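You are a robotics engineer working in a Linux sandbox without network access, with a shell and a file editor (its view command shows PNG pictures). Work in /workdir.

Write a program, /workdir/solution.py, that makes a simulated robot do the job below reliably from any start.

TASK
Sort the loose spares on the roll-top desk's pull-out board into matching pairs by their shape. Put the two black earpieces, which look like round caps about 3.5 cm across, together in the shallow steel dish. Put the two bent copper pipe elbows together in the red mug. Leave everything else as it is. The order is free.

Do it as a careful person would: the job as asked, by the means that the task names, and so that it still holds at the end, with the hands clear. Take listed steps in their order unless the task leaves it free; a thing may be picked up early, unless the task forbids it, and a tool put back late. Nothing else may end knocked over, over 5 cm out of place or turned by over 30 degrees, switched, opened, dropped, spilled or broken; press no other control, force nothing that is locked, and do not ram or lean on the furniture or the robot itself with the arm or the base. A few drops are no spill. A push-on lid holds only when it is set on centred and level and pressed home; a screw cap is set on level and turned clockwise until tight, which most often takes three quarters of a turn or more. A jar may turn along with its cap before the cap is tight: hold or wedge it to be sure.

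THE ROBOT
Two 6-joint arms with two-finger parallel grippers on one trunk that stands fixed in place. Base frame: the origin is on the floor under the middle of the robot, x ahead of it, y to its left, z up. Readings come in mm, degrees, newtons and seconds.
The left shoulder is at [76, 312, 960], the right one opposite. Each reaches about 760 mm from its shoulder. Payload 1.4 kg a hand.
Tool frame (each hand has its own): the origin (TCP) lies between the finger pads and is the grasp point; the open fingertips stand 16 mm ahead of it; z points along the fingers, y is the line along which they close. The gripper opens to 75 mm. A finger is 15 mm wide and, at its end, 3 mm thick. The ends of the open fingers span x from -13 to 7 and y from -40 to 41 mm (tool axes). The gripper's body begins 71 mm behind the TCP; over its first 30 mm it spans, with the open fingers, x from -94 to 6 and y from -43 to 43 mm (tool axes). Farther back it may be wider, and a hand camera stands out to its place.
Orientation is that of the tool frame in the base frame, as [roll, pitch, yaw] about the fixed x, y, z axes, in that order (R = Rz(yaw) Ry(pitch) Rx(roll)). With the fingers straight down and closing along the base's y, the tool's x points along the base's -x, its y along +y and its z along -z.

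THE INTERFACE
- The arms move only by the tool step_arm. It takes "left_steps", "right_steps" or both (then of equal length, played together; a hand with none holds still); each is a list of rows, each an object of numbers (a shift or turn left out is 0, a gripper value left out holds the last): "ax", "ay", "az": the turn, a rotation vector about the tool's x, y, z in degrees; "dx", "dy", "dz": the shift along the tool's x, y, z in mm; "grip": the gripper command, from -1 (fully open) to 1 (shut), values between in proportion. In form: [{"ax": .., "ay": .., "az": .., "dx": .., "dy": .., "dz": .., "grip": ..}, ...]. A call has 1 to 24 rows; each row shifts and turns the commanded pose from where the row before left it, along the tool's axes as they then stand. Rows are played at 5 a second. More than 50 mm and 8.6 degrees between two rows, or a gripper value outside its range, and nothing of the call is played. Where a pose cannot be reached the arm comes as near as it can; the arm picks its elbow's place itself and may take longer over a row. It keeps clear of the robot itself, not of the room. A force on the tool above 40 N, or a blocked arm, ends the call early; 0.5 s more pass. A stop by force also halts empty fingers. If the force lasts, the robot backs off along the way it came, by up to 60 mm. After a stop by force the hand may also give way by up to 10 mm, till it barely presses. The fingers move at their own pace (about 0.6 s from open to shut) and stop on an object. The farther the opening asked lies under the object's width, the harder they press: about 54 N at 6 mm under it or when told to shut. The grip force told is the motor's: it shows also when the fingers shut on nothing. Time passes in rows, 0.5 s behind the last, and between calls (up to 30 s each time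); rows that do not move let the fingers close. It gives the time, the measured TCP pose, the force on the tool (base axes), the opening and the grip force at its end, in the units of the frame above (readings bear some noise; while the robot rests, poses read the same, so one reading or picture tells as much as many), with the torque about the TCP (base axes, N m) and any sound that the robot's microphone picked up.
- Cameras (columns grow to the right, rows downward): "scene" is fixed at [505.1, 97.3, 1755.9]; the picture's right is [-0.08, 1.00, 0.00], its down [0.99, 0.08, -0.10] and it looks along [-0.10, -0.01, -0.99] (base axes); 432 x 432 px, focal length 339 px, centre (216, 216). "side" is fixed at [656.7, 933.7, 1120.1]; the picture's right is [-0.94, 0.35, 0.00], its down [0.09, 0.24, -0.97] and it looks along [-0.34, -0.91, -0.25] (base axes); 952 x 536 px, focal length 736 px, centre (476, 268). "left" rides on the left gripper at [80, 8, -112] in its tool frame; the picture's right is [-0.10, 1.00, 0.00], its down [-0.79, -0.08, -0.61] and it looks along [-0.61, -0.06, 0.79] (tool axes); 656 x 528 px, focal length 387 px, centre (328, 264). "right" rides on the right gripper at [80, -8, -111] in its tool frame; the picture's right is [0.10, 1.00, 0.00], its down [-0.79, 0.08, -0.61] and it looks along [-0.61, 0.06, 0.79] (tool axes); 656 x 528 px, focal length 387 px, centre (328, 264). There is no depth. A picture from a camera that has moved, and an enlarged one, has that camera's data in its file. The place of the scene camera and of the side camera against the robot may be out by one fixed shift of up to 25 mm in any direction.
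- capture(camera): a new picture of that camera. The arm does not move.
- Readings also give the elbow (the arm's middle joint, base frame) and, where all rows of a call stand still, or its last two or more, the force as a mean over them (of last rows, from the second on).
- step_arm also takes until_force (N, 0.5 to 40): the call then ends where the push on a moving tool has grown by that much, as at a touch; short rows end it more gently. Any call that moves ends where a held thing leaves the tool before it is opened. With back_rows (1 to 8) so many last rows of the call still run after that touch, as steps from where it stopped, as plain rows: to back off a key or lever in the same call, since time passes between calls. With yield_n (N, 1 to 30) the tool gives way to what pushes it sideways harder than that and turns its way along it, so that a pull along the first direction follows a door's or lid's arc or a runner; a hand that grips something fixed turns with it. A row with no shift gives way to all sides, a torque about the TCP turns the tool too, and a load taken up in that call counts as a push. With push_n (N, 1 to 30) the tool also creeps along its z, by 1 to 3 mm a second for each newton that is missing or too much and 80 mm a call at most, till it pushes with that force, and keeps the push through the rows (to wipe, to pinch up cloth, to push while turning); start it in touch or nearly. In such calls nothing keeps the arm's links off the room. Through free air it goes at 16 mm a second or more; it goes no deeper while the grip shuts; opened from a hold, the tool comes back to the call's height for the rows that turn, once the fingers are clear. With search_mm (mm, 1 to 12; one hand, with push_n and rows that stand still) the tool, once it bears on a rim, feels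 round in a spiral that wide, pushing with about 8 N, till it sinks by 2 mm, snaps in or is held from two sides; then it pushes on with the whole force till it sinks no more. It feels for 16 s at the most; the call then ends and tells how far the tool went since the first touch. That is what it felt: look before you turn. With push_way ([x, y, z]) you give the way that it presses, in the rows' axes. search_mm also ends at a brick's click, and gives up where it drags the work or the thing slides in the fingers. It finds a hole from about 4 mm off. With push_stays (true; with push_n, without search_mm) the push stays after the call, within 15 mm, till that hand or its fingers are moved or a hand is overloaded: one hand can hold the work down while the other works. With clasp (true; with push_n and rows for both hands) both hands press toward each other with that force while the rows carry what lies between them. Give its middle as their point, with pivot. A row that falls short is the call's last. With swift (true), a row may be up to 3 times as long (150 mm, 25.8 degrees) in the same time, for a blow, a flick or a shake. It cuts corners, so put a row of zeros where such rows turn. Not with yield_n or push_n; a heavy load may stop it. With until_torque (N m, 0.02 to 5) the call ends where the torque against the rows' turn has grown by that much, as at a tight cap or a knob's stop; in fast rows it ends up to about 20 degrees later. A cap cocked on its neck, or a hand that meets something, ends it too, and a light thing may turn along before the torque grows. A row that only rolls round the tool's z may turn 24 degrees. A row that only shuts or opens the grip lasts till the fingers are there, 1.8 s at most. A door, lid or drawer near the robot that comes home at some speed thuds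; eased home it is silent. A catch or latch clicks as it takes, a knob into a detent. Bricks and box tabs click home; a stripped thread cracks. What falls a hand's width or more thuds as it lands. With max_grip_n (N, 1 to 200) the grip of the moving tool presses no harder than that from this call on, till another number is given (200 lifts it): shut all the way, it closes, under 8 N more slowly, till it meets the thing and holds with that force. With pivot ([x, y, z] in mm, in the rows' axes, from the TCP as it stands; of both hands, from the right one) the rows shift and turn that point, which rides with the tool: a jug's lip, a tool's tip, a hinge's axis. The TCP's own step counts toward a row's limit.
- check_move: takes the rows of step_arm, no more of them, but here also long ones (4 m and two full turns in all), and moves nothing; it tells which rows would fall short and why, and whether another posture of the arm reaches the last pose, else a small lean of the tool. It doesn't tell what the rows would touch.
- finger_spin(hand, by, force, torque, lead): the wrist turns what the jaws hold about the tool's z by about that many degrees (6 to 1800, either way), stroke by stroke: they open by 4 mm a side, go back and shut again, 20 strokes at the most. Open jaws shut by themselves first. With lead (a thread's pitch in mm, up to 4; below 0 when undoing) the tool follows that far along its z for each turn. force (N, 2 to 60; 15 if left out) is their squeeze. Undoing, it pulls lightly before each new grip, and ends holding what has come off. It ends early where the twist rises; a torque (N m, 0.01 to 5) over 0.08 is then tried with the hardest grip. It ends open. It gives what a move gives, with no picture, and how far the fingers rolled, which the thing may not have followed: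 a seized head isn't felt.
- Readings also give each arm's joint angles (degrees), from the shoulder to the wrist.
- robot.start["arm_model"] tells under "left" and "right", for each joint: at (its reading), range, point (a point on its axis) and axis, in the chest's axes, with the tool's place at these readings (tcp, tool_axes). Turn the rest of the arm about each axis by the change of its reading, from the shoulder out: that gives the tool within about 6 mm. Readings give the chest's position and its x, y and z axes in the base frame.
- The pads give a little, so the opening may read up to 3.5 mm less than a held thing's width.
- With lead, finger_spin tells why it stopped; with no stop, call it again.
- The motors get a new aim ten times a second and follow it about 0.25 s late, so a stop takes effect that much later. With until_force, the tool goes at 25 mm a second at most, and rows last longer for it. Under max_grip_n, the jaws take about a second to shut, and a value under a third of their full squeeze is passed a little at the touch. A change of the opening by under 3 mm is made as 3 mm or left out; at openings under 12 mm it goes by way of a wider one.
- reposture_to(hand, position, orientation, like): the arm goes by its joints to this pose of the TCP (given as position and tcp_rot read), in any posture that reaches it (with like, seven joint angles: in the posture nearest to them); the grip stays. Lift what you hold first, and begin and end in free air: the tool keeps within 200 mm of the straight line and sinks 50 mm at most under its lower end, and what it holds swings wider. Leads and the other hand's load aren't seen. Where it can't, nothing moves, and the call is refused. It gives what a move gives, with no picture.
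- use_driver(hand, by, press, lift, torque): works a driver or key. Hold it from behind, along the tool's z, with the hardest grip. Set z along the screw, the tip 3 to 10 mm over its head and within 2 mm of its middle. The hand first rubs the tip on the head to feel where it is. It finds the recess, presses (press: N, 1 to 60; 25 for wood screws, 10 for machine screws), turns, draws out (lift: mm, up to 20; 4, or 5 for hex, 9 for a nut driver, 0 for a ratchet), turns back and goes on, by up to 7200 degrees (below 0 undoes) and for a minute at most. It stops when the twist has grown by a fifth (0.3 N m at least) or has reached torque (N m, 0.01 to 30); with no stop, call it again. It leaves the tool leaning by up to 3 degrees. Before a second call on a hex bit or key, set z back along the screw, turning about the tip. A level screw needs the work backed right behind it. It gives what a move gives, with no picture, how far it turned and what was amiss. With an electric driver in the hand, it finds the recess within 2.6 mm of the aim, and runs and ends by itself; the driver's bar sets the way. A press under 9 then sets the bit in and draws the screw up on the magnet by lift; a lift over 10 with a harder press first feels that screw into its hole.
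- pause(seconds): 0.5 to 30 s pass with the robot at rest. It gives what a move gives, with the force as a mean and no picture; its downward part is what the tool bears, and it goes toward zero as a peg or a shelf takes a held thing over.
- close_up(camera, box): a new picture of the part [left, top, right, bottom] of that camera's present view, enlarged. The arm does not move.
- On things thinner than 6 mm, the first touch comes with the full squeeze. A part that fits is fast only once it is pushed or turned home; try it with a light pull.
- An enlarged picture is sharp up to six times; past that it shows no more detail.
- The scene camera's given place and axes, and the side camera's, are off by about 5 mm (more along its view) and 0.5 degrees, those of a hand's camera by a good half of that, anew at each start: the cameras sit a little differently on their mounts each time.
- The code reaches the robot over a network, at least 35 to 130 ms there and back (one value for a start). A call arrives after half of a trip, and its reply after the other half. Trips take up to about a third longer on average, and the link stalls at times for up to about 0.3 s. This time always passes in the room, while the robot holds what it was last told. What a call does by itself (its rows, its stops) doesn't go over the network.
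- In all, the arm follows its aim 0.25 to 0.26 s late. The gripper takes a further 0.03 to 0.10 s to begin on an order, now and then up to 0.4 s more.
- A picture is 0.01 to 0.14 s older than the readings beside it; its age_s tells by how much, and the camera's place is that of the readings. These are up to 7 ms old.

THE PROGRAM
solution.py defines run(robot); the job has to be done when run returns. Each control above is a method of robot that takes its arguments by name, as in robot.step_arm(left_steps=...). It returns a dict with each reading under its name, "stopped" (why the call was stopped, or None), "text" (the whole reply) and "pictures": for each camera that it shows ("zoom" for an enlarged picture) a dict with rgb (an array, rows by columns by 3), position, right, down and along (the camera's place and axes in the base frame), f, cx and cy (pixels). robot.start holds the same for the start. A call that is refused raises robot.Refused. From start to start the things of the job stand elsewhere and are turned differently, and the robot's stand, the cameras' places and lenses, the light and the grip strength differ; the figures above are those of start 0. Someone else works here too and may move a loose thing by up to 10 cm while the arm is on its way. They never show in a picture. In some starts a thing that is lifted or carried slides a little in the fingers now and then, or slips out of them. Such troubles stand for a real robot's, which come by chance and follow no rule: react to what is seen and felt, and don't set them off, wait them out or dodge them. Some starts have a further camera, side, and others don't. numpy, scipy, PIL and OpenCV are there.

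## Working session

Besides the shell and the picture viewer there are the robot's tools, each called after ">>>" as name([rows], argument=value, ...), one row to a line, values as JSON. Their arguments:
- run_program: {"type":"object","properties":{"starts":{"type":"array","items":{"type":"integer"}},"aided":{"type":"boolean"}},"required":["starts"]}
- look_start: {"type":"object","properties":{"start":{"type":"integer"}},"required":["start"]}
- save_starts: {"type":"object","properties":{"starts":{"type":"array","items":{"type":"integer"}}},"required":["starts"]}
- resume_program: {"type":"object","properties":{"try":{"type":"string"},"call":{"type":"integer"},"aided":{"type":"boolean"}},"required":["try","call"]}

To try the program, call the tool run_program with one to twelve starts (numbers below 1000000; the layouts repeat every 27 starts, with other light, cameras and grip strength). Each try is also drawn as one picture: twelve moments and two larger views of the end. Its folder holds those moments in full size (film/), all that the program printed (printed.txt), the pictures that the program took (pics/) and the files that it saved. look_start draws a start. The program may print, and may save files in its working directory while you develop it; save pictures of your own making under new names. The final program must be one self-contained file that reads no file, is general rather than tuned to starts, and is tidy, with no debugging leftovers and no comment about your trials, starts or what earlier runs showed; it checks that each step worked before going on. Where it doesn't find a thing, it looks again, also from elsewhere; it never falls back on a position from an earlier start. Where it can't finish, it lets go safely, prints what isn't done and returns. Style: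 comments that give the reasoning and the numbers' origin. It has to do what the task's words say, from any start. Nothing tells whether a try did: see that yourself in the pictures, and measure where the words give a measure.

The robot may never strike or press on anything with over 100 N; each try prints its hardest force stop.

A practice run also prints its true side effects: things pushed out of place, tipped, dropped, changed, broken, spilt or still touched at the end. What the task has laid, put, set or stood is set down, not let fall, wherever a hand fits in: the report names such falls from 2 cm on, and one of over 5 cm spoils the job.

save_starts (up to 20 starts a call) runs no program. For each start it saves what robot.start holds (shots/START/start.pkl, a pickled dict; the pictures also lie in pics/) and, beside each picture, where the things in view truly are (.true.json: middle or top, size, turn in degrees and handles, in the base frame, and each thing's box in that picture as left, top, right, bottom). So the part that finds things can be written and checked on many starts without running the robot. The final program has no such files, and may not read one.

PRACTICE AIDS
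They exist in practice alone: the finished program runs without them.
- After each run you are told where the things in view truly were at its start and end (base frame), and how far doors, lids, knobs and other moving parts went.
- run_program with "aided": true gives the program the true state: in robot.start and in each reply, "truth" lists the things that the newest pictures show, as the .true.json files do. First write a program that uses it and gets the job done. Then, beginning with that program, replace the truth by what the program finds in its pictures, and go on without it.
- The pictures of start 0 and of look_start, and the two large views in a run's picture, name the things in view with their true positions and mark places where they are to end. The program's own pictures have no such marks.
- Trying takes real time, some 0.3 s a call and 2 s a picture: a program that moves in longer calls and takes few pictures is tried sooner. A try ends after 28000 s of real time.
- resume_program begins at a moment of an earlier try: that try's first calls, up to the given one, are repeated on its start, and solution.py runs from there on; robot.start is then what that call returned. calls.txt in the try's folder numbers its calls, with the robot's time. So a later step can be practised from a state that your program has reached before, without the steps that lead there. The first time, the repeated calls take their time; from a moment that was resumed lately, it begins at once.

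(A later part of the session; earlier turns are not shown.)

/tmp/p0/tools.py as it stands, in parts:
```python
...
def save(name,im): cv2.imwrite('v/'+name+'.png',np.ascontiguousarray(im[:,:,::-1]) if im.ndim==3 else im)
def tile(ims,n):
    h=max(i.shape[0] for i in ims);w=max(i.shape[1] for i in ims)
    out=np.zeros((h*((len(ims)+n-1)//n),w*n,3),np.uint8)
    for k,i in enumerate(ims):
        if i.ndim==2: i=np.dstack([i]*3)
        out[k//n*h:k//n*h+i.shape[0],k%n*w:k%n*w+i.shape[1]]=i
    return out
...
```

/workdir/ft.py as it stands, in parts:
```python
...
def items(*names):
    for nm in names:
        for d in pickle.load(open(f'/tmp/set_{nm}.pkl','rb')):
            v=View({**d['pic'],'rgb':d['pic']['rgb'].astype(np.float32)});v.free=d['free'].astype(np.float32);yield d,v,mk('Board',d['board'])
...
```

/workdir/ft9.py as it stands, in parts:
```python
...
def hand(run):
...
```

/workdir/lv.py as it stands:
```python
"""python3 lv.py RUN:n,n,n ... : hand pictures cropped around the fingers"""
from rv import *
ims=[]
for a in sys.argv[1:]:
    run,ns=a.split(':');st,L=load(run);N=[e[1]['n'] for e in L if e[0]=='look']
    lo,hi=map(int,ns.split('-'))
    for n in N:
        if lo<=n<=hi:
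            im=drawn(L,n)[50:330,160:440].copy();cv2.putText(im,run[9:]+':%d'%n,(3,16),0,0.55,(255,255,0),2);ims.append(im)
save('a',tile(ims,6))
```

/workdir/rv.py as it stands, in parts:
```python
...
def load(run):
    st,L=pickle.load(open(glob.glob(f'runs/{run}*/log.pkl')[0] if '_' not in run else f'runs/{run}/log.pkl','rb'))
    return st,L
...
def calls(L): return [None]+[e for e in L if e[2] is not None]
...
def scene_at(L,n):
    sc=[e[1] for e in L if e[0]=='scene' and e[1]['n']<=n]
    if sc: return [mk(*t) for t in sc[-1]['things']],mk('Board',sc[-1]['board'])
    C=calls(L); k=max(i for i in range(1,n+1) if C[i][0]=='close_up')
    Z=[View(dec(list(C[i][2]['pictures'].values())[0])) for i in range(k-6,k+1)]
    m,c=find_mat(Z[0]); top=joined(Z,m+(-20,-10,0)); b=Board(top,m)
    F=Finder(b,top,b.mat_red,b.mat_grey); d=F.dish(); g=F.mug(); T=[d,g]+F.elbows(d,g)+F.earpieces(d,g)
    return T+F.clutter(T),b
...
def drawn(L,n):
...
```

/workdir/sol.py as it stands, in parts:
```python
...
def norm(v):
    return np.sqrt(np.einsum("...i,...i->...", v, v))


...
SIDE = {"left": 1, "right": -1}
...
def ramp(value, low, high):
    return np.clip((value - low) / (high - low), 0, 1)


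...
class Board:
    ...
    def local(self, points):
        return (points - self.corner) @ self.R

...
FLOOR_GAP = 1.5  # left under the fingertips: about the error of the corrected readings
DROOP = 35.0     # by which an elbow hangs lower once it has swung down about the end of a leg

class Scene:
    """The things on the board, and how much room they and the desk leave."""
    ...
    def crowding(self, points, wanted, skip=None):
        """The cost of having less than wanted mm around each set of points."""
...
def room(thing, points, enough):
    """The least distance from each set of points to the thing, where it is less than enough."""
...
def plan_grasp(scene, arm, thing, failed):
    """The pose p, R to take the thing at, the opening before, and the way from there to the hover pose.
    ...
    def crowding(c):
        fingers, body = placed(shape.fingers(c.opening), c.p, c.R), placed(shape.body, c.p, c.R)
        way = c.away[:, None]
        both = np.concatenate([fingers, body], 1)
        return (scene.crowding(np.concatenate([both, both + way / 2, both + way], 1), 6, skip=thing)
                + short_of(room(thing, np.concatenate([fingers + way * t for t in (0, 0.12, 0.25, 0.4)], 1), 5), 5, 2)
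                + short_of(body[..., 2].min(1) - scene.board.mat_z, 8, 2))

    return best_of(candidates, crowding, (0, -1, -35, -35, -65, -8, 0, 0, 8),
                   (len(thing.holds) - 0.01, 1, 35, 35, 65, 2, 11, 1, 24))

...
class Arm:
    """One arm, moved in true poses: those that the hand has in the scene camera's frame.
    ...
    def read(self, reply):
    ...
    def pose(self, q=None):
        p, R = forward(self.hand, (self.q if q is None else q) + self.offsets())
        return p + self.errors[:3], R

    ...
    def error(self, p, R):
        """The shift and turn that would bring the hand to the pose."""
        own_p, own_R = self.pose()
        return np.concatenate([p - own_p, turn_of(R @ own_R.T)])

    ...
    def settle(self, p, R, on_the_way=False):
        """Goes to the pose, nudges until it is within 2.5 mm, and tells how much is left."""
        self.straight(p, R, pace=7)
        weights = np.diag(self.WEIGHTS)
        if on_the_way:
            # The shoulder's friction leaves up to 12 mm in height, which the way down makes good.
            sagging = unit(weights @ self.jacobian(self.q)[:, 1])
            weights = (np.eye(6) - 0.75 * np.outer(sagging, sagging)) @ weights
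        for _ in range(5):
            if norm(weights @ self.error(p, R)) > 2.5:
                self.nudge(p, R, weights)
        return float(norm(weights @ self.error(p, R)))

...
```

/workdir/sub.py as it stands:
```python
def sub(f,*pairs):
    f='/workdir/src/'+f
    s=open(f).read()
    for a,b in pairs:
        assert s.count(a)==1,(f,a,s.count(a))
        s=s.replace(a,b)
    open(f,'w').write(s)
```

```bash
cd /workdir; cat > nd.py <<'EOF'
from rv import *
rows=[]
W=np.array([1,1,1,.6,.6,.6])
for d in sorted(sum([glob.glob(f'runs/{t}_*') for t in ('013','014','015','016','018','019','020')],[])):
    st,L=load(d[5:]);C=calls(L);N=[e[1] for e in L if e[0]=='nudge'];seq=[]
    for a in N+[None]:
        if seq and (a is None or a['n']!=seq[-1]['n']+1):
            nx=C[seq[-1]['n']+1] if seq[-1]['n']+1<len(C) else None
            kind='way' if nx and nx[0]=='capture' else 'grasp' if nx and 'max_grip_n' in nx[1] else 'other'
            for i,s in enumerate(seq): rows.append((kind,i,norm(W*s['before']),norm(W*s['after']),norm(s['before'][:2]),norm(s['after'][:2]),norm(W*seq[-1]['after'])))
            seq=[]
        if a: seq.append(a)
pickle.dump(rows,open('/tmp/nd.pkl','wb'))
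for kind in('grasp','other'):
  for i in range(5):
    for lo,hi in((2.5,3.2),(3.2,4),(4,5.5),(5.5,99)):
        r=np.array([x[2:] for x in rows if x[0]==kind and x[1]==i and lo<x[2]<=hi])
        if len(r): print(kind,i,(lo,hi),len(r),'mean before/after/final %.1f %.1f %.1f'%(r[:,0].mean(),r[:,1].mean(),r[:,4].mean()),'lateral %.1f %.1f'%(r[:,2].mean(),r[:,3].mean()),'worst final %.1f'%r[:,4].max())
EOF
time python3 nd.py
```

```text
grasp 0 (2.5, 3.2) 75 mean before/after/final 2.8 2.7 2.4 lateral 1.5 1.5 worst final 4.2
grasp 0 (3.2, 4) 46 mean before/after/final 3.5 3.1 2.5 lateral 1.8 1.9 worst final 4.4
grasp 0 (4, 5.5) 36 mean before/after/final 4.5 3.7 3.1 lateral 2.5 2.4 worst final 5.7
grasp 0 (5.5, 99) 20 mean before/after/final 6.7 5.3 4.8 lateral 3.1 3.0 worst final 7.8
grasp 1 (2.5, 3.2) 44 mean before/after/final 2.8 2.9 2.5 lateral 1.6 1.8 worst final 3.4
grasp 1 (3.2, 4) 42 mean before/after/final 3.6 3.2 2.7 lateral 2.2 1.9 worst final 4.2
grasp 1 (4, 5.5) 34 mean before/after/final 4.6 4.1 3.8 lateral 2.8 2.4 worst final 5.8
grasp 1 (5.5, 99) 10 mean before/after/final 6.7 6.6 6.5 lateral 3.3 3.3 worst final 7.8
grasp 2 (2.5, 3.2) 41 mean before/after/final 2.9 2.8 2.6 lateral 1.7 1.6 worst final 3.4
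grasp 2 (3.2, 4) 37 mean before/after/final 3.6 3.4 3.3 lateral 2.1 1.9 worst final 5.7
grasp 2 (4, 5.5) 21 mean before/after/final 4.6 4.2 4.0 lateral 2.6 2.2 worst final 6.2
grasp 2 (5.5, 99) 12 mean before/after/final 6.6 6.2 5.4 lateral 3.8 3.1 worst final 7.8
grasp 3 (2.5, 3.2) 32 mean before/after/final 2.9 2.8 2.7 lateral 1.6 1.5 worst final 4.6
grasp 3 (3.2, 4) 34 mean before/after/final 3.6 3.5 3.4 lateral 2.0 2.0 worst final 5.7
grasp 3 (4, 5.5) 18 mean before/after/final 4.6 4.3 4.2 lateral 2.6 2.4 worst final 5.8
grasp 3 (5.5, 99) 11 mean before/after/final 6.6 6.3 5.9 lateral 3.1 3.1 worst final 7.8
grasp 4 (2.5, 3.2) 30 mean before/after/final 2.8 2.8 2.8 lateral 1.4 1.4 worst final 3.2
grasp 4 (3.2, 4) 26 mean before/after/final 3.6 3.3 3.3 lateral 2.0 1.7 worst final 4.1
grasp 4 (4, 5.5) 17 mean before/after/final 4.5 4.7 4.7 lateral 2.6 2.6 worst final 6.8
grasp 4 (5.5, 99) 12 mean before/after/final 6.5 5.8 5.8 lateral 3.3 2.8 worst final 7.8
other 0 (2.5, 3.2) 44 mean before/after/final 2.8 2.5 1.9 lateral 2.1 1.4 worst final 5.5
other 0 (3.2, 4) 28 mean before/after/final 3.5 2.1 1.8 lateral 2.6 1.3 worst final 4.0
other 0 (4, 5.5) 22 mean before/after/final 4.5 2.9 3.0 lateral 2.8 1.5 worst final 9.8
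other 0 (5.5, 99) 6 mean before/after/final 13.3 12.7 12.2 lateral 4.1 5.4 worst final 18.8
other 1 (2.5, 3.2) 16 mean before/after/final 2.7 2.6 2.1 lateral 1.3 1.6 worst final 5.5
other 1 (3.2, 4) 8 mean before/after/final 3.6 3.4 2.8 lateral 2.1 1.8 worst final 6.6
other 1 (4, 5.5) 13 mean before/after/final 4.6 3.7 3.7 lateral 2.4 2.1 worst final 9.8
other 1 (5.5, 99) 6 mean before/after/final 13.6 12.2 12.3 lateral 5.7 5.4 worst final 18.8
other 2 (2.5, 3.2) 5 mean before/after/final 2.8 2.8 1.9 lateral 1.6 2.0 worst final 2.8
other 2 (3.2, 4) 4 mean before/after/final 3.5 3.4 3.4 lateral 2.1 2.5 worst final 5.5
other 2 (4, 5.5) 15 mean before/after/final 4.4 4.0 3.9 lateral 2.4 2.4 worst final 9.8
other 2 (5.5, 99) 5 mean before/after/final 14.2 14.2 14.3 lateral 6.1 6.0 worst final 18.8
other 3 (2.5, 3.2) 4 mean before/after/final 2.7 2.6 1.9 lateral 1.5 1.0 worst final 2.5
other 3 (3.2, 4) 4 mean before/after/final 3.9 4.1 3.6 lateral 3.0 2.4 worst final 4.0
other 3 (4, 5.5) 10 mean before/after/final 4.5 4.2 4.8 lateral 3.0 2.6 worst final 9.8
other 3 (5.5, 99) 6 mean before/after/final 12.8 12.6 12.4 lateral 5.4 5.4 worst final 18.8
other 4 (2.5, 3.2) 2 mean before/after/final 2.8 2.6 2.6 lateral 1.8 1.5 worst final 2.6
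other 4 (3.2, 4) 3 mean before/after/final 3.7 2.4 2.4 lateral 2.1 1.3 worst final 3.8
other 4 (4, 5.5) 12 mean before/after/final 4.4 4.7 4.7 lateral 2.5 3.3 worst final 9.8
other 4 (5.5, 99) 5 mean before/after/final 14.3 14.3 14.3 lateral 6.1 6.1 worst final 18.8
real	0m8.705s
user	0m1.901s
sys	0m1.824s
```

```bash
cd /workdir; grep -E "\] miss ([6-9]|[1-9][0-9])\." runs/0{13,14,15,16,18,19,20}_*/notes.txt | cut -c6-90; cat > /tmp/e.py <<'EOF'
from sub import sub
sub('i_control.py',
('''        """Goes to the pose, nudges until it is within 2.5 mm, and tells how much is left."""''',
 '''        """Goes to the pose, nudges until it is within a few mm, and tells how much is left."""'''),
('''        for _ in range(5):
            if norm(weights @ self.error(p, R)) > 2.5:
''','''        # Nudges that don't help wind the joints up against friction, so each further one needs more reason.
        for tolerated in (2.5, 3, 3.5, 4.5, 5.5):
            if norm(weights @ self.error(p, R)) > tolerated:
'''))
sub('h_plan.py',
('''        both = np.concatenate([fingers, body], 1)
        return (scene.crowding(np.concatenate([both, both + way / 2, both + way], 1), 6, skip=thing)
''','''        both = np.concatenate([fingers, body], 1)
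        # The last look at the thing is from half way down, and no container should stand before it then.
        eye = (c.p + c.away / 2 + c.R @ arm.camera_p)[:, None]
        sight = eye + (thing.middle - eye) * np.linspace(0, 0.9, 30)[:, None]
        hidden = ramp(np.minimum(room(scene.dish, sight, 10), room(scene.mug, sight, 10)), 10, 2)
        return (scene.crowding(np.concatenate([both, both + way / 2, both + way], 1), 6, skip=thing) + BLIND * hidden
'''),
("DROOP = 35.0 ","BLIND = 6.0      # the cost of taking a thing that the hand camera can't see\nDROOP = 35.0 "))
EOF
PYTHONPATH=. python3 /tmp/e.py; sh mk.sh; cat > bl.py <<'EOF'
"""grasp choice with and without the line-of-sight cost"""
from rv import *
import sol
from multiprocessing import Pool
def one(d):
    st,L=load(d[5:]);out=[]
    class Rb: start=st
    arms=[Arm(Rb,h) for h in SIDE];n=[e[1]['n'] for e in L if e[0]=='scene'][0]
    for arm in arms:
        a=[e[1] for e in L if e[0]=='look' and e[1]['hand']==arm.hand]
        if len(a)>1:
            a=a[1];r=calls(L)[a['n']][2];arm.read(r);arm.errors[:3]=a['pose'][0]-arm.pose()[0]
    T,b=scene_at(L,n);sc=Scene(b);sc.dish,sc.mug=T[:2];sc.spares=[t for t in T if isinstance(t,(Elbow,Earpiece))];sc.clutter=[t for t in T if isinstance(t,Clutter)]
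    for t in sc.spares:
        row=[]
        for B in (0,6):
            sol.BLIND=B;g,arm=min([(plan_grasp(sc,arm,t,[]),arm) for arm in arms],key=lambda x:x[0].cost)
            eye=g.p+g.away/2+g.R@arm.camera_p;s=eye+(t.middle-eye)*np.linspace(0,.9,30)[:,None];h=float(ramp(min(room(sc.dish,s[None],10)[0],room(sc.mug,s[None],10)[0]),10,2))
            row+=[round(g.cost-B*h,1),round(h,1),arm.hand[0],int(g.width)]
        out.append((d[14:],t.name[:3],*row))
    return out
if __name__=='__main__':
    with Pool(2) as P: out=sum(P.map(one,sorted(glob.glob('runs/019_*')+glob.glob('runs/020_*')),1),[])
    print(len(out));[print(o) for o in out if o[3]>0.2 or o[7]>0.2 or o[6]>4]
EOF
time python3 bl.py
```

```text
013_start15/notes.txt:[154] miss 7.20 [-6.8  1.1  0.4]
015_start14/notes.txt:[165] miss 9.54 [ 2.6 -1.9  7.5]
015_start14/notes.txt:[189] miss 14.58 [ 1.3 -2.1 12.8]
015_start14/notes.txt:[213] miss 10.57 [ 2.2 -3.4  8.2]
015_start14/notes.txt:[259] miss 17.84 [ 8.  -5.9 13.3]
015_start14/notes.txt:[304] miss 6.80 [3.1 2.1 4.1]
015_start14/notes.txt:[329] miss 6.26 [-0.  -1.3  4.6]
015_start2/notes.txt:[170] miss 6.56 [ 5.1 -1.6  3.8]
015_start20/notes.txt:[80] miss 18.84 [ 9.3 -5.6 13.7]
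015_start26/notes.txt:[94] miss 6.19 [ 3.  -1.2  3.7]
015_start26/notes.txt:[151] miss 6.06 [ 2.6 -1.   3.8]
015_start8/notes.txt:[180] miss 7.09 [-0.3 -1.6  5.4]
016_start36/notes.txt:[137] miss 7.42 [2.5 2.  5.2]
016_start9/notes.txt:[55] miss 6.27 [ 2.5 -1.   4.1]
020_start130/notes.txt:[60] miss 9.79 [-2.   8.7  2.3]
020_start130/notes.txt:[81] miss 7.78 [-2.2  0.8  5.9]multiprocessing.pool.RemoteTraceback: 
"""
Traceback (most recent call last):
  File "/workdir/bl.py", line 12, in one
    a=a[1];r=calls(L)[a['n']][2];arm.read(r);arm.errors[:3]=a['pose'][0]-arm.pose()[0]
                                 ~~~~~~~~^^^
  File "/workdir/sol.py", line 1357, in read
    R = Rotation.from_euler("xyz", reply[self.hand + "_tcp_rot"], degrees=True).as_matrix()
                                   ~~~~~^^^^^^^^^^^^^^^^^^^^^^^^
KeyError: 'left_tcp_rot'
"""

The above exception was the direct cause of the following exception:

Traceback (most recent call last):
  File "/workdir/bl.py", line 23, in <module>
    with Pool(2) as P: out=sum(P.map(one,sorted(glob.glob('runs/019_*')+glob.glob('runs/020_*')),1),[])
                               ~~~~~^^^^^^^^^^^^^^^^^^^^^^^^^^^^^^^^^^^^^^^^^^^^^^^^^^^^^^^^^^^^^^^
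KeyError: 'left_tcp_rot'

real	0m1.612s
user	0m1.961s
sys	0m0.693s
```

```bash
cd /workdir; sed -i "s/r=calls(L)\[a\['n'\]\]\[2\]/r=calls(L)[a['n']-1][2]/" bl.py; time python3 bl.py
```

```text
96
('114', 'ear', 5.1, -0.0, 'l', 35, 5.1, -0.0, 'l', 35)
('115', 'cop', 4.3, -0.0, 'r', 40, 4.3, -0.0, 'r', 40)
('115', 'ear', 4.1, -0.0, 'l', 35, 4.1, -0.0, 'l', 35)
('116', 'cop', 1.2, 1.0, 'l', 18, 1.4, -0.0, 'r', 18)
('116', 'ear', 4.6, -0.0, 'l', 35, 4.6, -0.0, 'l', 35)
('117', 'cop', 5.7, -0.0, 'r', 40, 5.7, -0.0, 'r', 40)
('117', 'ear', 4.4, -0.0, 'l', 35, 4.4, -0.0, 'l', 35)
('118', 'ear', 4.8, -0.0, 'l', 35, 4.8, -0.0, 'l', 35)
('119', 'ear', 4.1, -0.0, 'l', 35, 4.1, -0.0, 'l', 35)
('120', 'ear', 4.1, -0.0, 'l', 35, 4.1, -0.0, 'l', 35)
('121', 'ear', 4.3, -0.0, 'l', 35, 4.3, -0.0, 'l', 35)
('122', 'ear', 4.2, -0.0, 'l', 35, 4.2, -0.0, 'l', 35)
('123', 'ear', 6.1, -0.0, 'l', 35, 6.1, -0.0, 'l', 35)
('124', 'ear', 4.3, -0.0, 'l', 35, 4.3, -0.0, 'l', 35)
('125', 'ear', 4.7, -0.0, 'l', 35, 4.7, -0.0, 'l', 35)
('126', 'ear', 4.8, -0.0, 'l', 35, 4.8, -0.0, 'l', 35)
('127', 'ear', 4.5, -0.0, 'l', 35, 4.5, -0.0, 'l', 35)
('128', 'cop', 7.8, 1.0, 'r', 18, 8.3, -0.0, 'r', 18)
('128', 'ear', 4.1, -0.0, 'l', 35, 4.1, -0.0, 'l', 35)
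('131', 'ear', 4.1, -0.0, 'l', 35, 4.1, -0.0, 'l', 35)
('132', 'cop', 5.4, -0.0, 'r', 40, 5.5, -0.0, 'r', 40)
('132', 'ear', 4.9, -0.0, 'l', 35, 4.9, -0.0, 'l', 35)
('133', 'ear', 4.1, -0.0, 'l', 35, 4.1, -0.0, 'l', 35)
('134', 'ear', 6.9, -0.0, 'l', 35, 6.9, -0.0, 'l', 35)
('134', 'ear', 9.8, -0.0, 'l', 35, 9.8, -0.0, 'l', 35)
('135', 'ear', 4.7, -0.0, 'l', 35, 4.7, -0.0, 'l', 35)
real	4m14.630s
user	7m46.091s
sys	0m18.199s
```

>>> run_program(starts=[136,137,138,139,143,153,155,157,144,159,161,163])

```text
start 136: the program ran to its end; ended at 306 s after 122 calls; force stops 0; side effects: none; picture: runs/021_start136/film.png
truly, at the start (base frame, mm): earpiece middle [597.0, 220.0, 750.0], turned -150.0 degrees; steel parts dish middle [475.0, 82.0, 759.0], turned 180.0 degrees; earpiece middle [585.0, 177.0, 751.0], turned -150.0 degrees; copper elbow middle [503.0, 283.0, 744.0], turned -160.0 degrees; mug middle [445.0, -80.0, 783.0], turned -90.0 degrees; copper elbow middle [580.0, -67.0, 744.0], turned -50.0 degrees; black desk chair backrest middle [157.0, 705.0, 742.0], turned to -0.0 degrees (shut 0.0, open 18.0); work mat middle [520.0, 105.0, 736.0], turned -179.0 degrees
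truly, at the end (base frame, mm): earpiece middle [474.0, 55.0, 764.0], turned -174.0 degrees; steel parts dish middle [475.0, 82.0, 759.0], turned 180.0 degrees; earpiece middle [485.0, 108.0, 765.0], turned -65.0 degrees; copper elbow middle [452.0, -74.0, 752.0], turned 170.0 degrees; mug middle [445.0, -80.0, 783.0], turned -90.0 degrees; copper elbow middle [446.0, -50.0, 772.0], turned 33.0 degrees; case opener middle [510.0, 217.0, 747.0], turned 155.0 degrees
truly, parts that move: black desk chair backrest turns from 0 (shut) to 18 (open) degrees: -0 at the start, -0 to -0 on the way, -0 at the end; roll-top desk right writing board slides from 0 (shut) to 320 (open) mm: 300 at the start, 300 to 300 on the way, 300 at the end
Done: earpieces in the dish, elbows in the mug.

start 137: the program ran to its end; ended at 337 s after 136 calls; force stops 0; side effects: none; picture: runs/021_start137/film.png
truly, at the start (base frame, mm): earpiece middle [647.0, 170.0, 750.0], turned -150.0 degrees; steel parts dish middle [525.0, 32.0, 759.0], turned 180.0 degrees; earpiece middle [635.0, 127.0, 751.0], turned -150.0 degrees; copper elbow middle [513.0, 251.0, 744.0], turned -66.0 degrees; mug middle [469.0, -126.0, 783.0], turned -110.0 degrees; copper elbow middle [632.0, -151.0, 744.0], turned 71.0 degrees; case opener middle [560.0, 167.0, 747.0], turned 155.0 degrees; work mat middle [570.0, 55.0, 736.0], turned -179.0 degrees
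truly, at the end (base frame, mm): earpiece middle [530.0, 62.0, 764.0], turned -86.0 degrees; steel parts dish middle [526.0, 32.0, 759.0], turned 180.0 degrees; earpiece middle [547.0, 11.0, 765.0], turned -129.0 degrees; copper elbow middle [479.0, -112.0, 753.0], turned 114.0 degrees; mug middle [470.0, -126.0, 783.0], turned -110.0 degrees; copper elbow middle [484.0, -114.0, 771.0], turned -156.0 degrees; black desk chair backrest middle [207.0, 655.0, 742.0], turned to -0.0 degrees (shut 0.0, open 18.0)
truly, parts that move: black desk chair backrest turns from 0 (shut) to 18 (open) degrees: -0 at the start, -0 to -0 on the way, -0 at the end; roll-top desk right writing board slides from 0 (shut) to 320 (open) mm: 300 at the start, 299.7 to 300 on the way, 299.7 at the end
Done: earpieces in the dish, elbows in the mug.

start 138: the program ran to its end; ended at 321 s after 137 calls; force stops 0; side effects: none; picture: runs/021_start138/film.png
truly, at the start (base frame, mm): earpiece middle [696.0, 120.0, 750.0], turned -150.0 degrees; steel parts dish middle [575.0, -18.0, 759.0], turned 180.0 degrees; earpiece middle [685.0, 77.0, 751.0], turned -150.0 degrees; copper elbow middle [540.0, 176.0, 744.0], turned -95.0 degrees; mug middle [498.0, -171.0, 783.0], turned -102.0 degrees; copper elbow middle [625.0, -176.0, 744.0], turned 155.0 degrees; black desk chair backrest middle [257.0, 605.0, 742.0], turned to -0.0 degrees (shut 0.0, open 18.0)
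truly, at the end (base frame, mm): earpiece middle [587.0, -43.0, 764.0], turned -174.0 degrees; steel parts dish middle [575.0, -18.0, 759.0], turned 180.0 degrees; earpiece middle [574.0, 10.0, 765.0], turned -71.0 degrees; copper elbow middle [505.0, -171.0, 763.0], turned 45.0 degrees; mug middle [498.0, -172.0, 783.0], turned -101.0 degrees; copper elbow middle [498.0, -149.0, 765.0], turned 76.0 degrees; black desk chair backrest middle [257.0, 605.0, 742.0], turned to -0.0 degrees (shut 0.0, open 18.0)
truly, parts that move: black desk chair backrest turns from 0 (shut) to 18 (open) degrees: -0 at the start, -0 to -0 on the way, -0 at the end; roll-top desk right writing board slides from 0 (shut) to 320 (open) mm: 300 at the start, 299.9 to 300 on the way, 299.9 at the end
Done: earpieces in the dish, elbows in the mug.

start 139: the program ran to its end; ended at 377 s after 149 calls; force stops 0; side effects: none; picture: runs/021_start139/film.png
truly, at the start (base frame, mm): earpiece middle [646.0, 120.0, 750.0], turned -150.0 degrees; steel parts dish middle [525.0, -18.0, 759.0], turned 180.0 degrees; earpiece middle [635.0, 77.0, 751.0], turned -150.0 degrees; copper elbow middle [553.0, 183.0, 744.0], turned -160.0 degrees; mug middle [495.0, -180.0, 783.0], turned -90.0 degrees; copper elbow middle [630.0, -167.0, 744.0], turned -50.0 degrees; case opener middle [560.0, 117.0, 747.0], turned 155.0 degrees; work mat middle [570.0, 5.0, 736.0], turned -179.0 degrees; wristwatch middle [638.0, 206.0, 741.0], turned -140.0 degrees
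truly, at the end (base frame, mm): earpiece middle [535.0, -44.0, 764.0], turned -172.0 degrees; steel parts dish middle [526.0, -18.0, 759.0], turned 180.0 degrees; earpiece middle [516.0, 9.0, 765.0], turned -68.0 degrees; copper elbow middle [490.0, -165.0, 753.0], turned -138.0 degrees; mug middle [495.0, -180.0, 783.0], turned -90.0 degrees; copper elbow middle [502.0, -164.0, 765.0], turned -19.0 degrees; black desk chair backrest middle [207.0, 605.0, 742.0], turned to -0.0 degrees (shut 0.0, open 18.0)
truly, parts that move: black desk chair backrest turns from 0 (shut) to 18 (open) degrees: -0 at the start, -0 to -0 on the way, -0 at the end; roll-top desk right writing board slides from 0 (shut) to 320 (open) mm: 300 at the start, 299.8 to 300 on the way, 299.8 at the end
Trying again: the copper elbow has slid in the fingers.
Trying again: the copper elbow is not where it was.
Done: earpieces in the dish, elbows in the mug.

start 143: the program ran to its end; ended at 366 s after 152 calls; force stops 1, the hardest at 40 N; side effects: none; picture: runs/021_start143/film.png
truly, at the start (base frame, mm): earpiece middle [647.0, 220.0, 750.0], turned -150.0 degrees; steel parts dish middle [525.0, 82.0, 759.0], turned 180.0 degrees; earpiece middle [635.0, 177.0, 751.0], turned -150.0 degrees; copper elbow middle [553.0, 283.0, 744.0], turned -160.0 degrees; mug middle [495.0, -80.0, 783.0], turned -90.0 degrees; copper elbow middle [630.0, -67.0, 744.0], turned -50.0 degrees; case opener middle [560.0, 217.0, 747.0], turned 155.0 degrees; work mat middle [570.0, 105.0, 736.0], turned -179.0 degrees
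truly, at the end (base frame, mm): earpiece middle [542.0, 103.0, 764.0], turned -64.0 degrees; steel parts dish middle [526.0, 82.0, 759.0], turned 180.0 degrees; earpiece middle [526.0, 51.0, 765.0], turned -142.0 degrees; copper elbow middle [504.0, -64.0, 753.0], turned -157.0 degrees; mug middle [495.0, -80.0, 783.0], turned -90.0 degrees; copper elbow middle [488.0, -74.0, 781.0], turned 58.0 degrees; case opener middle [560.0, 217.0, 747.0], turned 155.0 degrees
truly, parts that move: roll-top desk right writing board slides from 0 (shut) to 320 (open) mm: 300 at the start, 299.9 to 300 on the way, 299.9 at the end
Trying again: stopped in row 1 (right hand): the force on the tool passed its limit at 40 N (the readings are from after the stop); the commanded pose is now the measured one.
Done: earpieces in the dish, elbows in the mug.

start 153: the program ran to its end; ended at 305 s after 128 calls; force stops 0; side effects: none; picture: runs/021_start153/film.png
truly, at the start (base frame, mm): earpiece middle [647.0, 220.0, 750.0], turned -150.0 degrees; steel parts dish middle [525.0, 82.0, 759.0], turned 180.0 degrees; earpiece middle [635.0, 177.0, 751.0], turned -150.0 degrees; copper elbow middle [553.0, 283.0, 744.0], turned -160.0 degrees; mug middle [495.0, -80.0, 783.0], turned -90.0 degrees; copper elbow middle [630.0, -67.0, 744.0], turned -50.0 degrees; case opener middle [560.0, 217.0, 747.0], turned 155.0 degrees; work mat middle [570.0, 105.0, 736.0], turned -179.0 degrees; wristwatch middle [638.0, 306.0, 741.0], turned -140.0 degrees
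truly, at the end (base frame, mm): earpiece middle [529.0, 109.0, 764.0], turned -98.0 degrees; steel parts dish middle [525.0, 82.0, 759.0], turned 180.0 degrees; earpiece middle [540.0, 59.0, 765.0], turned -112.0 degrees; copper elbow middle [491.0, -60.0, 753.0], turned -126.0 degrees; mug middle [495.0, -80.0, 783.0], turned -90.0 degrees; copper elbow middle [489.0, -64.0, 771.0], turned -65.0 degrees; case opener middle [560.0, 217.0, 747.0], turned 155.0 degrees
truly, parts that move: roll-top desk right writing board slides from 0 (shut) to 320 (open) mm: 300 at the start, 299.9 to 300 on the way, 299.9 at the end
Done: earpieces in the dish, elbows in the mug.

start 155: the program ran to its end; ended at 321 s after 136 calls; force stops 0; side effects: none; picture: runs/021_start155/film.png
truly, at the start (base frame, mm): earpiece middle [696.0, 120.0, 750.0], turned -150.0 degrees; steel parts dish middle [575.0, -17.0, 759.0], turned 180.0 degrees; earpiece middle [685.0, 77.0, 751.0], turned -150.0 degrees; copper elbow middle [558.0, 199.0, 744.0], turned -47.0 degrees; mug middle [551.0, -173.0, 784.0], turned -176.0 degrees; copper elbow middle [693.0, -179.0, 744.0], turned -93.0 degrees; case opener middle [610.0, 117.0, 747.0], turned 155.0 degrees
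truly, at the end (base frame, mm): earpiece middle [585.0, -53.0, 764.0], turned -161.0 degrees; steel parts dish middle [576.0, -18.0, 759.0], turned 180.0 degrees; earpiece middle [581.0, 8.0, 765.0], turned -77.0 degrees; copper elbow middle [574.0, -177.0, 752.0], turned -152.0 degrees; mug middle [552.0, -173.0, 784.0], turned -175.0 degrees; copper elbow middle [566.0, -174.0, 770.0], turned -161.0 degrees; black desk chair backrest middle [257.0, 605.0, 742.0], turned to -0.0 degrees (shut 0.0, open 18.0)
truly, parts that move: black desk chair backrest turns from 0 (shut) to 18 (open) degrees: -0 at the start, -0 to -0 on the way, -0 at the end; roll-top desk right writing board slides from 0 (shut) to 320 (open) mm: 300 at the start, 299.8 to 300 on the way, 299.8 at the end
Done: earpieces in the dish, elbows in the mug.

start 157: the program ran to its end; ended at 302 s after 131 calls; force stops 0; side effects: none; picture: runs/021_start157/film.png
truly, at the start (base frame, mm): earpiece middle [647.0, 220.0, 750.0], turned -150.0 degrees; steel parts dish middle [525.0, 82.0, 759.0], turned 180.0 degrees; earpiece middle [635.0, 177.0, 751.0], turned -150.0 degrees; copper elbow middle [531.0, 287.0, 744.0], turned -55.0 degrees; mug middle [495.0, -80.0, 783.0], turned -90.0 degrees; copper elbow middle [572.0, -70.0, 744.0], turned 175.0 degrees; case opener middle [560.0, 217.0, 747.0], turned 155.0 degrees; work mat middle [570.0, 105.0, 736.0], turned -179.0 degrees
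truly, at the end (base frame, mm): earpiece middle [508.0, 62.0, 764.0], turned -178.0 degrees; steel parts dish middle [525.0, 82.0, 759.0], turned 180.0 degrees; earpiece middle [553.0, 86.0, 765.0], turned -161.0 degrees; copper elbow middle [498.0, -58.0, 753.0], turned -78.0 degrees; mug middle [493.0, -81.0, 783.0], turned -93.0 degrees; copper elbow middle [499.0, -74.0, 770.0], turned 175.0 degrees; case opener middle [560.0, 217.0, 747.0], turned 155.0 degrees
truly, parts that move: roll-top desk right writing board slides from 0 (shut) to 320 (open) mm: 300 at the start, 300 to 300 on the way, 300 at the end
Done: earpieces in the dish, elbows in the mug.

start 144: the program ran to its end; ended at 339 s after 145 calls; force stops 0; side effects: none; picture: runs/021_start144/film.png
truly, at the start (base frame, mm): earpiece middle [697.0, 270.0, 750.0], turned -150.0 degrees; steel parts dish middle [575.0, 132.0, 759.0], turned 180.0 degrees; earpiece middle [685.0, 227.0, 751.0], turned -150.0 degrees; copper elbow middle [556.0, 347.0, 744.0], turned -83.0 degrees; mug middle [521.0, -4.0, 785.0], turned -177.0 degrees; copper elbow middle [695.0, -24.0, 744.0], turned -38.0 degrees; case opener middle [610.0, 267.0, 747.0], turned 155.0 degrees; work mat middle [620.0, 155.0, 736.0], turned -179.0 degrees
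truly, at the end (base frame, mm): earpiece middle [582.0, 162.0, 764.0], turned -97.0 degrees; steel parts dish middle [575.0, 132.0, 759.0], turned 180.0 degrees; earpiece middle [585.0, 106.0, 765.0], turned -133.0 degrees; copper elbow middle [542.0, -4.0, 753.0], turned 84.0 degrees; mug middle [521.0, -4.0, 785.0], turned -177.0 degrees; copper elbow middle [538.0, -9.0, 771.0], turned -99.0 degrees
truly, parts that move: roll-top desk right writing board slides from 0 (shut) to 320 (open) mm: 300 at the start, 299.9 to 300 on the way, 299.9 at the end
Trying again: the copper elbow is not where it was.
Done: earpieces in the dish, elbows in the mug.

start 159: the program ran to its end; ended at 325 s after 130 calls; force stops 0; side effects: none; picture: runs/021_start159/film.png
truly, at the start (base frame, mm): earpiece middle [647.0, 170.0, 750.0], turned -150.0 degrees; steel parts dish middle [525.0, 32.0, 759.0], turned 180.0 degrees; earpiece middle [635.0, 127.0, 751.0], turned -150.0 degrees; copper elbow middle [517.0, 253.0, 744.0], turned 20.0 degrees; mug middle [514.0, -134.0, 783.0], turned -84.0 degrees; copper elbow middle [641.0, -144.0, 744.0], turned 102.0 degrees; case opener middle [560.0, 167.0, 747.0], turned 155.0 degrees; work mat middle [570.0, 55.0, 736.0], turned -179.0 degrees
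truly, at the end (base frame, mm): earpiece middle [515.0, 6.0, 764.0], turned -167.0 degrees; steel parts dish middle [525.0, 32.0, 759.0], turned 180.0 degrees; earpiece middle [555.0, 39.0, 765.0], turned -172.0 degrees; copper elbow middle [508.0, -114.0, 753.0], turned -68.0 degrees; mug middle [514.0, -134.0, 783.0], turned -84.0 degrees; copper elbow middle [522.0, -124.0, 770.0], turned 83.0 degrees; black desk chair backrest middle [207.0, 655.0, 742.0], turned to -0.0 degrees (shut 0.0, open 18.0)
truly, parts that move: black desk chair backrest turns from 0 (shut) to 18 (open) degrees: -0 at the start, -0 to -0 on the way, -0 at the end; roll-top desk right writing board slides from 0 (shut) to 320 (open) mm: 300 at the start, 299.8 to 300 on the way, 299.9 at the end; roll-top desk right top drawer slides from 0 (shut) to 400 (open) mm: 0 at the start, 0 to 0 on the way, 0 at the end
Done: earpieces in the dish, elbows in the mug.

start 161: the program ran to its end; ended at 370 s after 157 calls; force stops 0; side effects: none; picture: runs/021_start161/film.png
truly, at the start (base frame, mm): earpiece middle [747.0, 170.0, 750.0], turned -150.0 degrees; steel parts dish middle [625.0, 32.0, 759.0], turned 180.0 degrees; earpiece middle [735.0, 127.0, 751.0], turned -150.0 degrees; copper elbow middle [631.0, 245.0, 744.0], turned -103.0 degrees; mug middle [562.0, -125.0, 783.0], turned -78.0 degrees; copper elbow middle [747.0, -137.0, 744.0], turned 25.0 degrees
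truly, at the end (base frame, mm): earpiece middle [609.0, 10.0, 764.0], turned 156.0 degrees; steel parts dish middle [626.0, 32.0, 759.0], turned 180.0 degrees; earpiece middle [653.0, 43.0, 765.0], turned -151.0 degrees; copper elbow middle [558.0, -122.0, 752.0], turned 126.0 degrees; mug middle [562.0, -126.0, 783.0], turned -78.0 degrees; copper elbow middle [554.0, -102.0, 773.0], turned 140.0 degrees; black desk chair backrest middle [307.0, 655.0, 742.0], turned to -0.0 degrees (shut 0.0, open 18.0)
truly, parts that move: black desk chair backrest turns from 0 (shut) to 18 (open) degrees: -0 at the start, -0 to -0 on the way, -0 at the end; roll-top desk right writing board slides from 0 (shut) to 320 (open) mm: 300 at the start, 299.7 to 300 on the way, 299.7 at the end; roll-top desk right top drawer slides from 0 (shut) to 400 (open) mm: 0 at the start, 0 to 0 on the way, 0 at the end
Trying again: the copper elbow is not where it was.
Trying again: the steel dish is not where it was.
Done: earpieces in the dish, elbows in the mug.

start 163: the program ran to its end; ended at 337 s after 140 calls; force stops 0; side effects: none; picture: runs/021_start163/film.png
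truly, at the start (base frame, mm): earpiece middle [597.0, 220.0, 750.0], turned -150.0 degrees; steel parts dish middle [475.0, 82.0, 759.0], turned 180.0 degrees; earpiece middle [585.0, 177.0, 751.0], turned -150.0 degrees; copper elbow middle [503.0, 283.0, 744.0], turned -160.0 degrees; mug middle [445.0, -80.0, 783.0], turned -90.0 degrees; copper elbow middle [580.0, -67.0, 744.0], turned -50.0 degrees; black desk chair backrest middle [157.0, 705.0, 742.0], turned to -0.0 degrees (shut 0.0, open 18.0); work mat middle [520.0, 105.0, 736.0], turned -179.0 degrees
truly, at the end (base frame, mm): earpiece middle [500.0, 99.0, 764.0], turned -65.0 degrees; steel parts dish middle [475.0, 82.0, 759.0], turned 180.0 degrees; earpiece middle [455.0, 58.0, 765.0], turned -38.0 degrees; copper elbow middle [453.0, -66.0, 753.0], turned -174.0 degrees; mug middle [445.0, -80.0, 783.0], turned -90.0 degrees; copper elbow middle [438.0, -48.0, 772.0], turned -8.0 degrees; case opener middle [510.0, 217.0, 747.0], turned 155.0 degrees
truly, parts that move: black desk chair backrest turns from 0 (shut) to 18 (open) degrees: -0 at the start, -0 to -0 on the way, -0 at the end; roll-top desk right writing board slides from 0 (shut) to 320 (open) mm: 300 at the start, 300 to 300 on the way, 300 at the end; roll-top desk right top drawer slides from 0 (shut) to 400 (open) mm: 0 at the start, 0 to 0 on the way, 0 at the end
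Trying again: the earpiece is not where it was.
Done: earpieces in the dish, elbows in the mug.
```

```bash
cd /workdir; grep -B12 -A12 STOPPED runs/021_start143/notes.txt | cut -c1-150 | grep -v "^left\|^right_j\|^right_e"; grep -B4 -A3 "OVER the steel" runs/021_start161/notes.txt | cut -c1-150; grep "survey" runs/021_start157/notes.txt | cut -c1-90;  grep -E "grasp|miss" runs/021_start157/notes.txt | head -6
```

```text
[31] check red mug 0.91 [ 2.2 -0.3 -1.6] 0.00
[32] miss 2.46 [-1.9  1.4 -0.6]
[43] new copper 576
[43] survey steel d [526.  84. 788.] 0.97 red mug [495. -64. 839.] 0.95 copper  [629. -80. 752.] 0.85 earpiec [636. 178. 758.] 0.86 earpiec [648. 221.
[46]   reg 0.67 [-0.5  1.   9.  -1.7 -1.6 -1. ] sd [16.5 17.  16.9  2.6  2.5  2.4]
[48]   reg 0.68 [-0.3 -0.  -0.9 -0.1  0.1 -0.1] sd [2.6 2.5 2.5 0.3 0.3 0.2]
[48] grasp copper elbow right 1.22
[52]   reg 0.69 [0.3 1.1 3.1 0.5 0.3 0.4] sd [3.5 3.9 3.3 0.5 0.7 0.5]
[52] check copper elbow 0.81 [-0.1  0.3  0.1] 0.00
[54]   reg 0.63 [-0.   0.4 -1.   0.   0.1 -0. ] sd [1.5 1.6 1.5 0.2 0.3 0.3]
[54] check copper elbow 0.87 [-0.2  0.  -0.1] -1.60
[55] miss 1.20 [ 0.4  0.7 -0.6]
[56] STOPPED stopped in row 1 (right hand): the force on the tool passed its limit at 40 N (the readings are from after the stop); the commanded pose 
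[58] OVER stopped in row 1 (right hand): the force on the tool passed its limit at 40 N (the readings are from after the stop); the commanded pose is 
[67] survey steel d [526.  84. 788.] 0.97 red mug [495. -64. 839.] 0.96 copper  [624. -81. 752.] 0.84 earpiec [636. 178. 758.] 0.86 earpiec [648. 221.
[67] grasp copper elbow right 5.28
[85] survey steel d [620.  30. 789.] 0.98 red mug [ 551. -112.  840.] 0.97 earpiec [731. 124. 759.] 0.90 earpiec [744. 166. 759.] 0.88 4 copper 1502 2
[85] grasp earpiece left 6.92
[88]   reg 0.48 [ 0.1 -1.2  3.6  0.2 -0.   0. ] sd [3.7 3.5 3.5 0.3 0.3 0.3]
[88] check steel dish 0.60 [ 1.  -0.8  0.6] 0.00
[88] OVER the steel dish is not where it was
[96] survey steel d [620.  30. 789.] 0.98 red mug [ 551. -112.  840.] 0.96 earpiec [731. 124. 759.] 0.90 earpiec [744. 166. 759.] 0.87 4 copper 1504 2
[96] grasp earpiece left 6.96
[99]   reg 0.45 [-0.2  0.5 -0.3  0.   0.   0. ] sd [3.2 3.2 3.3 0.2 0.3 0.3]
[10] survey steel d [527.  99. 796.] 0.97 red mug [496. -48. 847.] 0.88 copper  [564. -40.
[47] survey steel d [527.  99. 796.] 0.97 red mug [496. -48. 847.] 0.89 copper  [564. -40.
[76] survey steel d [527.  99. 796.] 0.97 red mug [495. -48. 847.] 0.88 earpiec [648. 237.
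[104] survey steel d [527. 100. 796.] 0.97 red mug [495. -48. 847.] 0.88 earpiec [555. 106
[131] survey steel d [527. 100. 796.] 0.97 red mug [495. -48. 847.] 0.88 earpiec [510.  82
[15] grasp copper elbow left 0.05
[22] miss 2.14 [-1.4  0.1  0.1]
[33] miss 1.45 [-1.  -0.7 -0.7]
[47] grasp copper elbow right 7.95
[55] miss 3.44 [1.2 0.8 1.6]
[65] miss 1.42 [ 0.6 -1.1 -0.6]
```

```bash
cd /workdir; python3 - <<'EOF'
from rv import *
np.set_printoptions(precision=1,suppress=True,linewidth=200)
st,L=load('021_start143');C=calls(L)
for n in range(53,60):
    c=C[n]
    if c[0]!='capture': r=c[2];print(n,c[0],{k:(v if k!='right_steps' else len(v)) for k,v in c[1].items()},r['right_position'],r['right_tcp_rot'],r['right_force'],r['right_width'],r['right_finger_force'])
T,b=scene_at(L,54);a=[e[1] for e in L if e[0]=='look' and e[1]['n']==54][0];print(b.local(a['pose'][0]),a['pose'][1][:,2],a['pose'][1][:,1],a['opening'],b.local(b.mat))
# force at each shut, all runs
F=[]
for d in sorted(sum([glob.glob(f'runs/{t}_*') for t in ('013','014','019','020','021')],[])):
    st,L=load(d[5:]);C=calls(L)
    for n in range(2,len(C)):
        c=C[n]
        if 'max_grip_n' in c[1] and C[n-1][0]=='step_arm':
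            h='left' if 'left_steps' in c[1] else 'right';r=c[2];p=C[n-1][2]
            if r[h+'_width']>10 and p[h+'_width']>r[h+'_width']+5:
                R=Rotation.from_euler('xyz',r[h+'_tcp_rot'],degrees=True).as_matrix()
                F.append((norm(np.array(r[h+'_force'])),d[5:]+':%d'%n,np.array(r[h+'_force']),np.array(p[h+'_force']),np.array(r[h+'_position'])-p[h+'_position'],r[h+'_width'],round(float(np.degrees(np.arcsin(R[2,1]))))))
F.sort(key=lambda x:-x[0]);print(len(F),np.percentile([f[0] for f in F],[50,90,97]))
for f in F[:8]: print(*f[1:])
EOF
python3 lv.py 021_start143:52-80 021_start157:50-64 021_start161:88-88; python3 - <<'EOF'
import sys;sys.path.insert(0,'/workdir')
import os;os.chdir('/workdir')
from rv import *
ims=[]
for run,ns in (('021_start143',(52,54)),('021_start161',(88,))):
    st,L=load(run);ims+=[drawn(L,n) for n in ns]
st,L=load('021_start157');N=[e[1]['n'] for e in L if e[0]=='look'];ims+=[drawn(L,n) for n in N if 47<n<60]
save('a',tile(ims[:6],3))
EOF
```

```text
53 step_arm {'right_steps': 7} [632.1, -77.4, 774.4] [178.1, 36.5, -145.7] [3.1, 0.1, -0.3] 39.9 0.1
55 step_arm {'right_steps': 6} [643.1, -68.4, 753.8] [178.3, 36.7, -145.3] [-15.5, -5.1, 2.3] 39.9 0.1
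56 step_arm {'right_steps': 2, 'max_grip_n': 35.0} [645.2, -68.8, 755.8] [178.6, 37.0, -145.3] [12.6, 3.8, 0.2] 17.1 31.8
57 step_arm {'right_steps': 1} [645.1, -69.5, 755.3] [178.6, 37.0, -145.3] [0.1, 0.3, 0.2] 39.2 0.0
58 step_arm {'right_steps': 8} [620.8, -84.4, 789.5] [178.0, 36.2, -145.6] [4.4, 2.5, -1.1] 39.2 0.0
59 step_arm {'right_steps': 24} [229.8, -330.3, 1020.4] [-179.8, -0.3, 179.9] [-0.3, 0.4, -1.0] 39.2 0.1
[229.9  57.3  36.9] [ 0.5  0.3 -0.8] [-0.6  0.8  0. ] 39.9 [174. 244.   3.]
242 [ 4.1  8.5 12.6]
020_start134:57 [-15.6  -3.1   4.9] [-6.4 -1.6  2.5] [ 2.3  0.5 -0.1] 17.4 -3
013_start15:155 [-13.2   4.1   7.5] [-8.8  4.6  8.9] [ 4.7 -1.2  0.1] 32.6 9
021_start137:91 [-14.6   2.3   3.4] [3.4 0.8 4.2] [-1.  -1.7 -1.7] 34.5 5
013_start15:108 [-14.1   3.5   1.3] [-12.4   2.9   1.9] [ 1.9 -0.9  3.7] 34.4 7
021_start143:56 [12.6  3.8  0.2] [-15.5  -5.1   2.3] [ 2.1 -0.4  2. ] 17.1 1
019_start119:84 [-12.2   2.9   3. ] [-1.5  0.2  1.5] [-0.9 -0.8 -1.7] 34.3 3
014_start15:79 [12.2 -3.1  1.9] [ 9.3 -1.3  2.6] [-0.3 -0.7 -1. ] 34.4 7
013_start16:55 [12.5  1.6  1.2] [-15.1  -4.    1.2] [-1.4  0.7 -2.9] 17.3 -2
```

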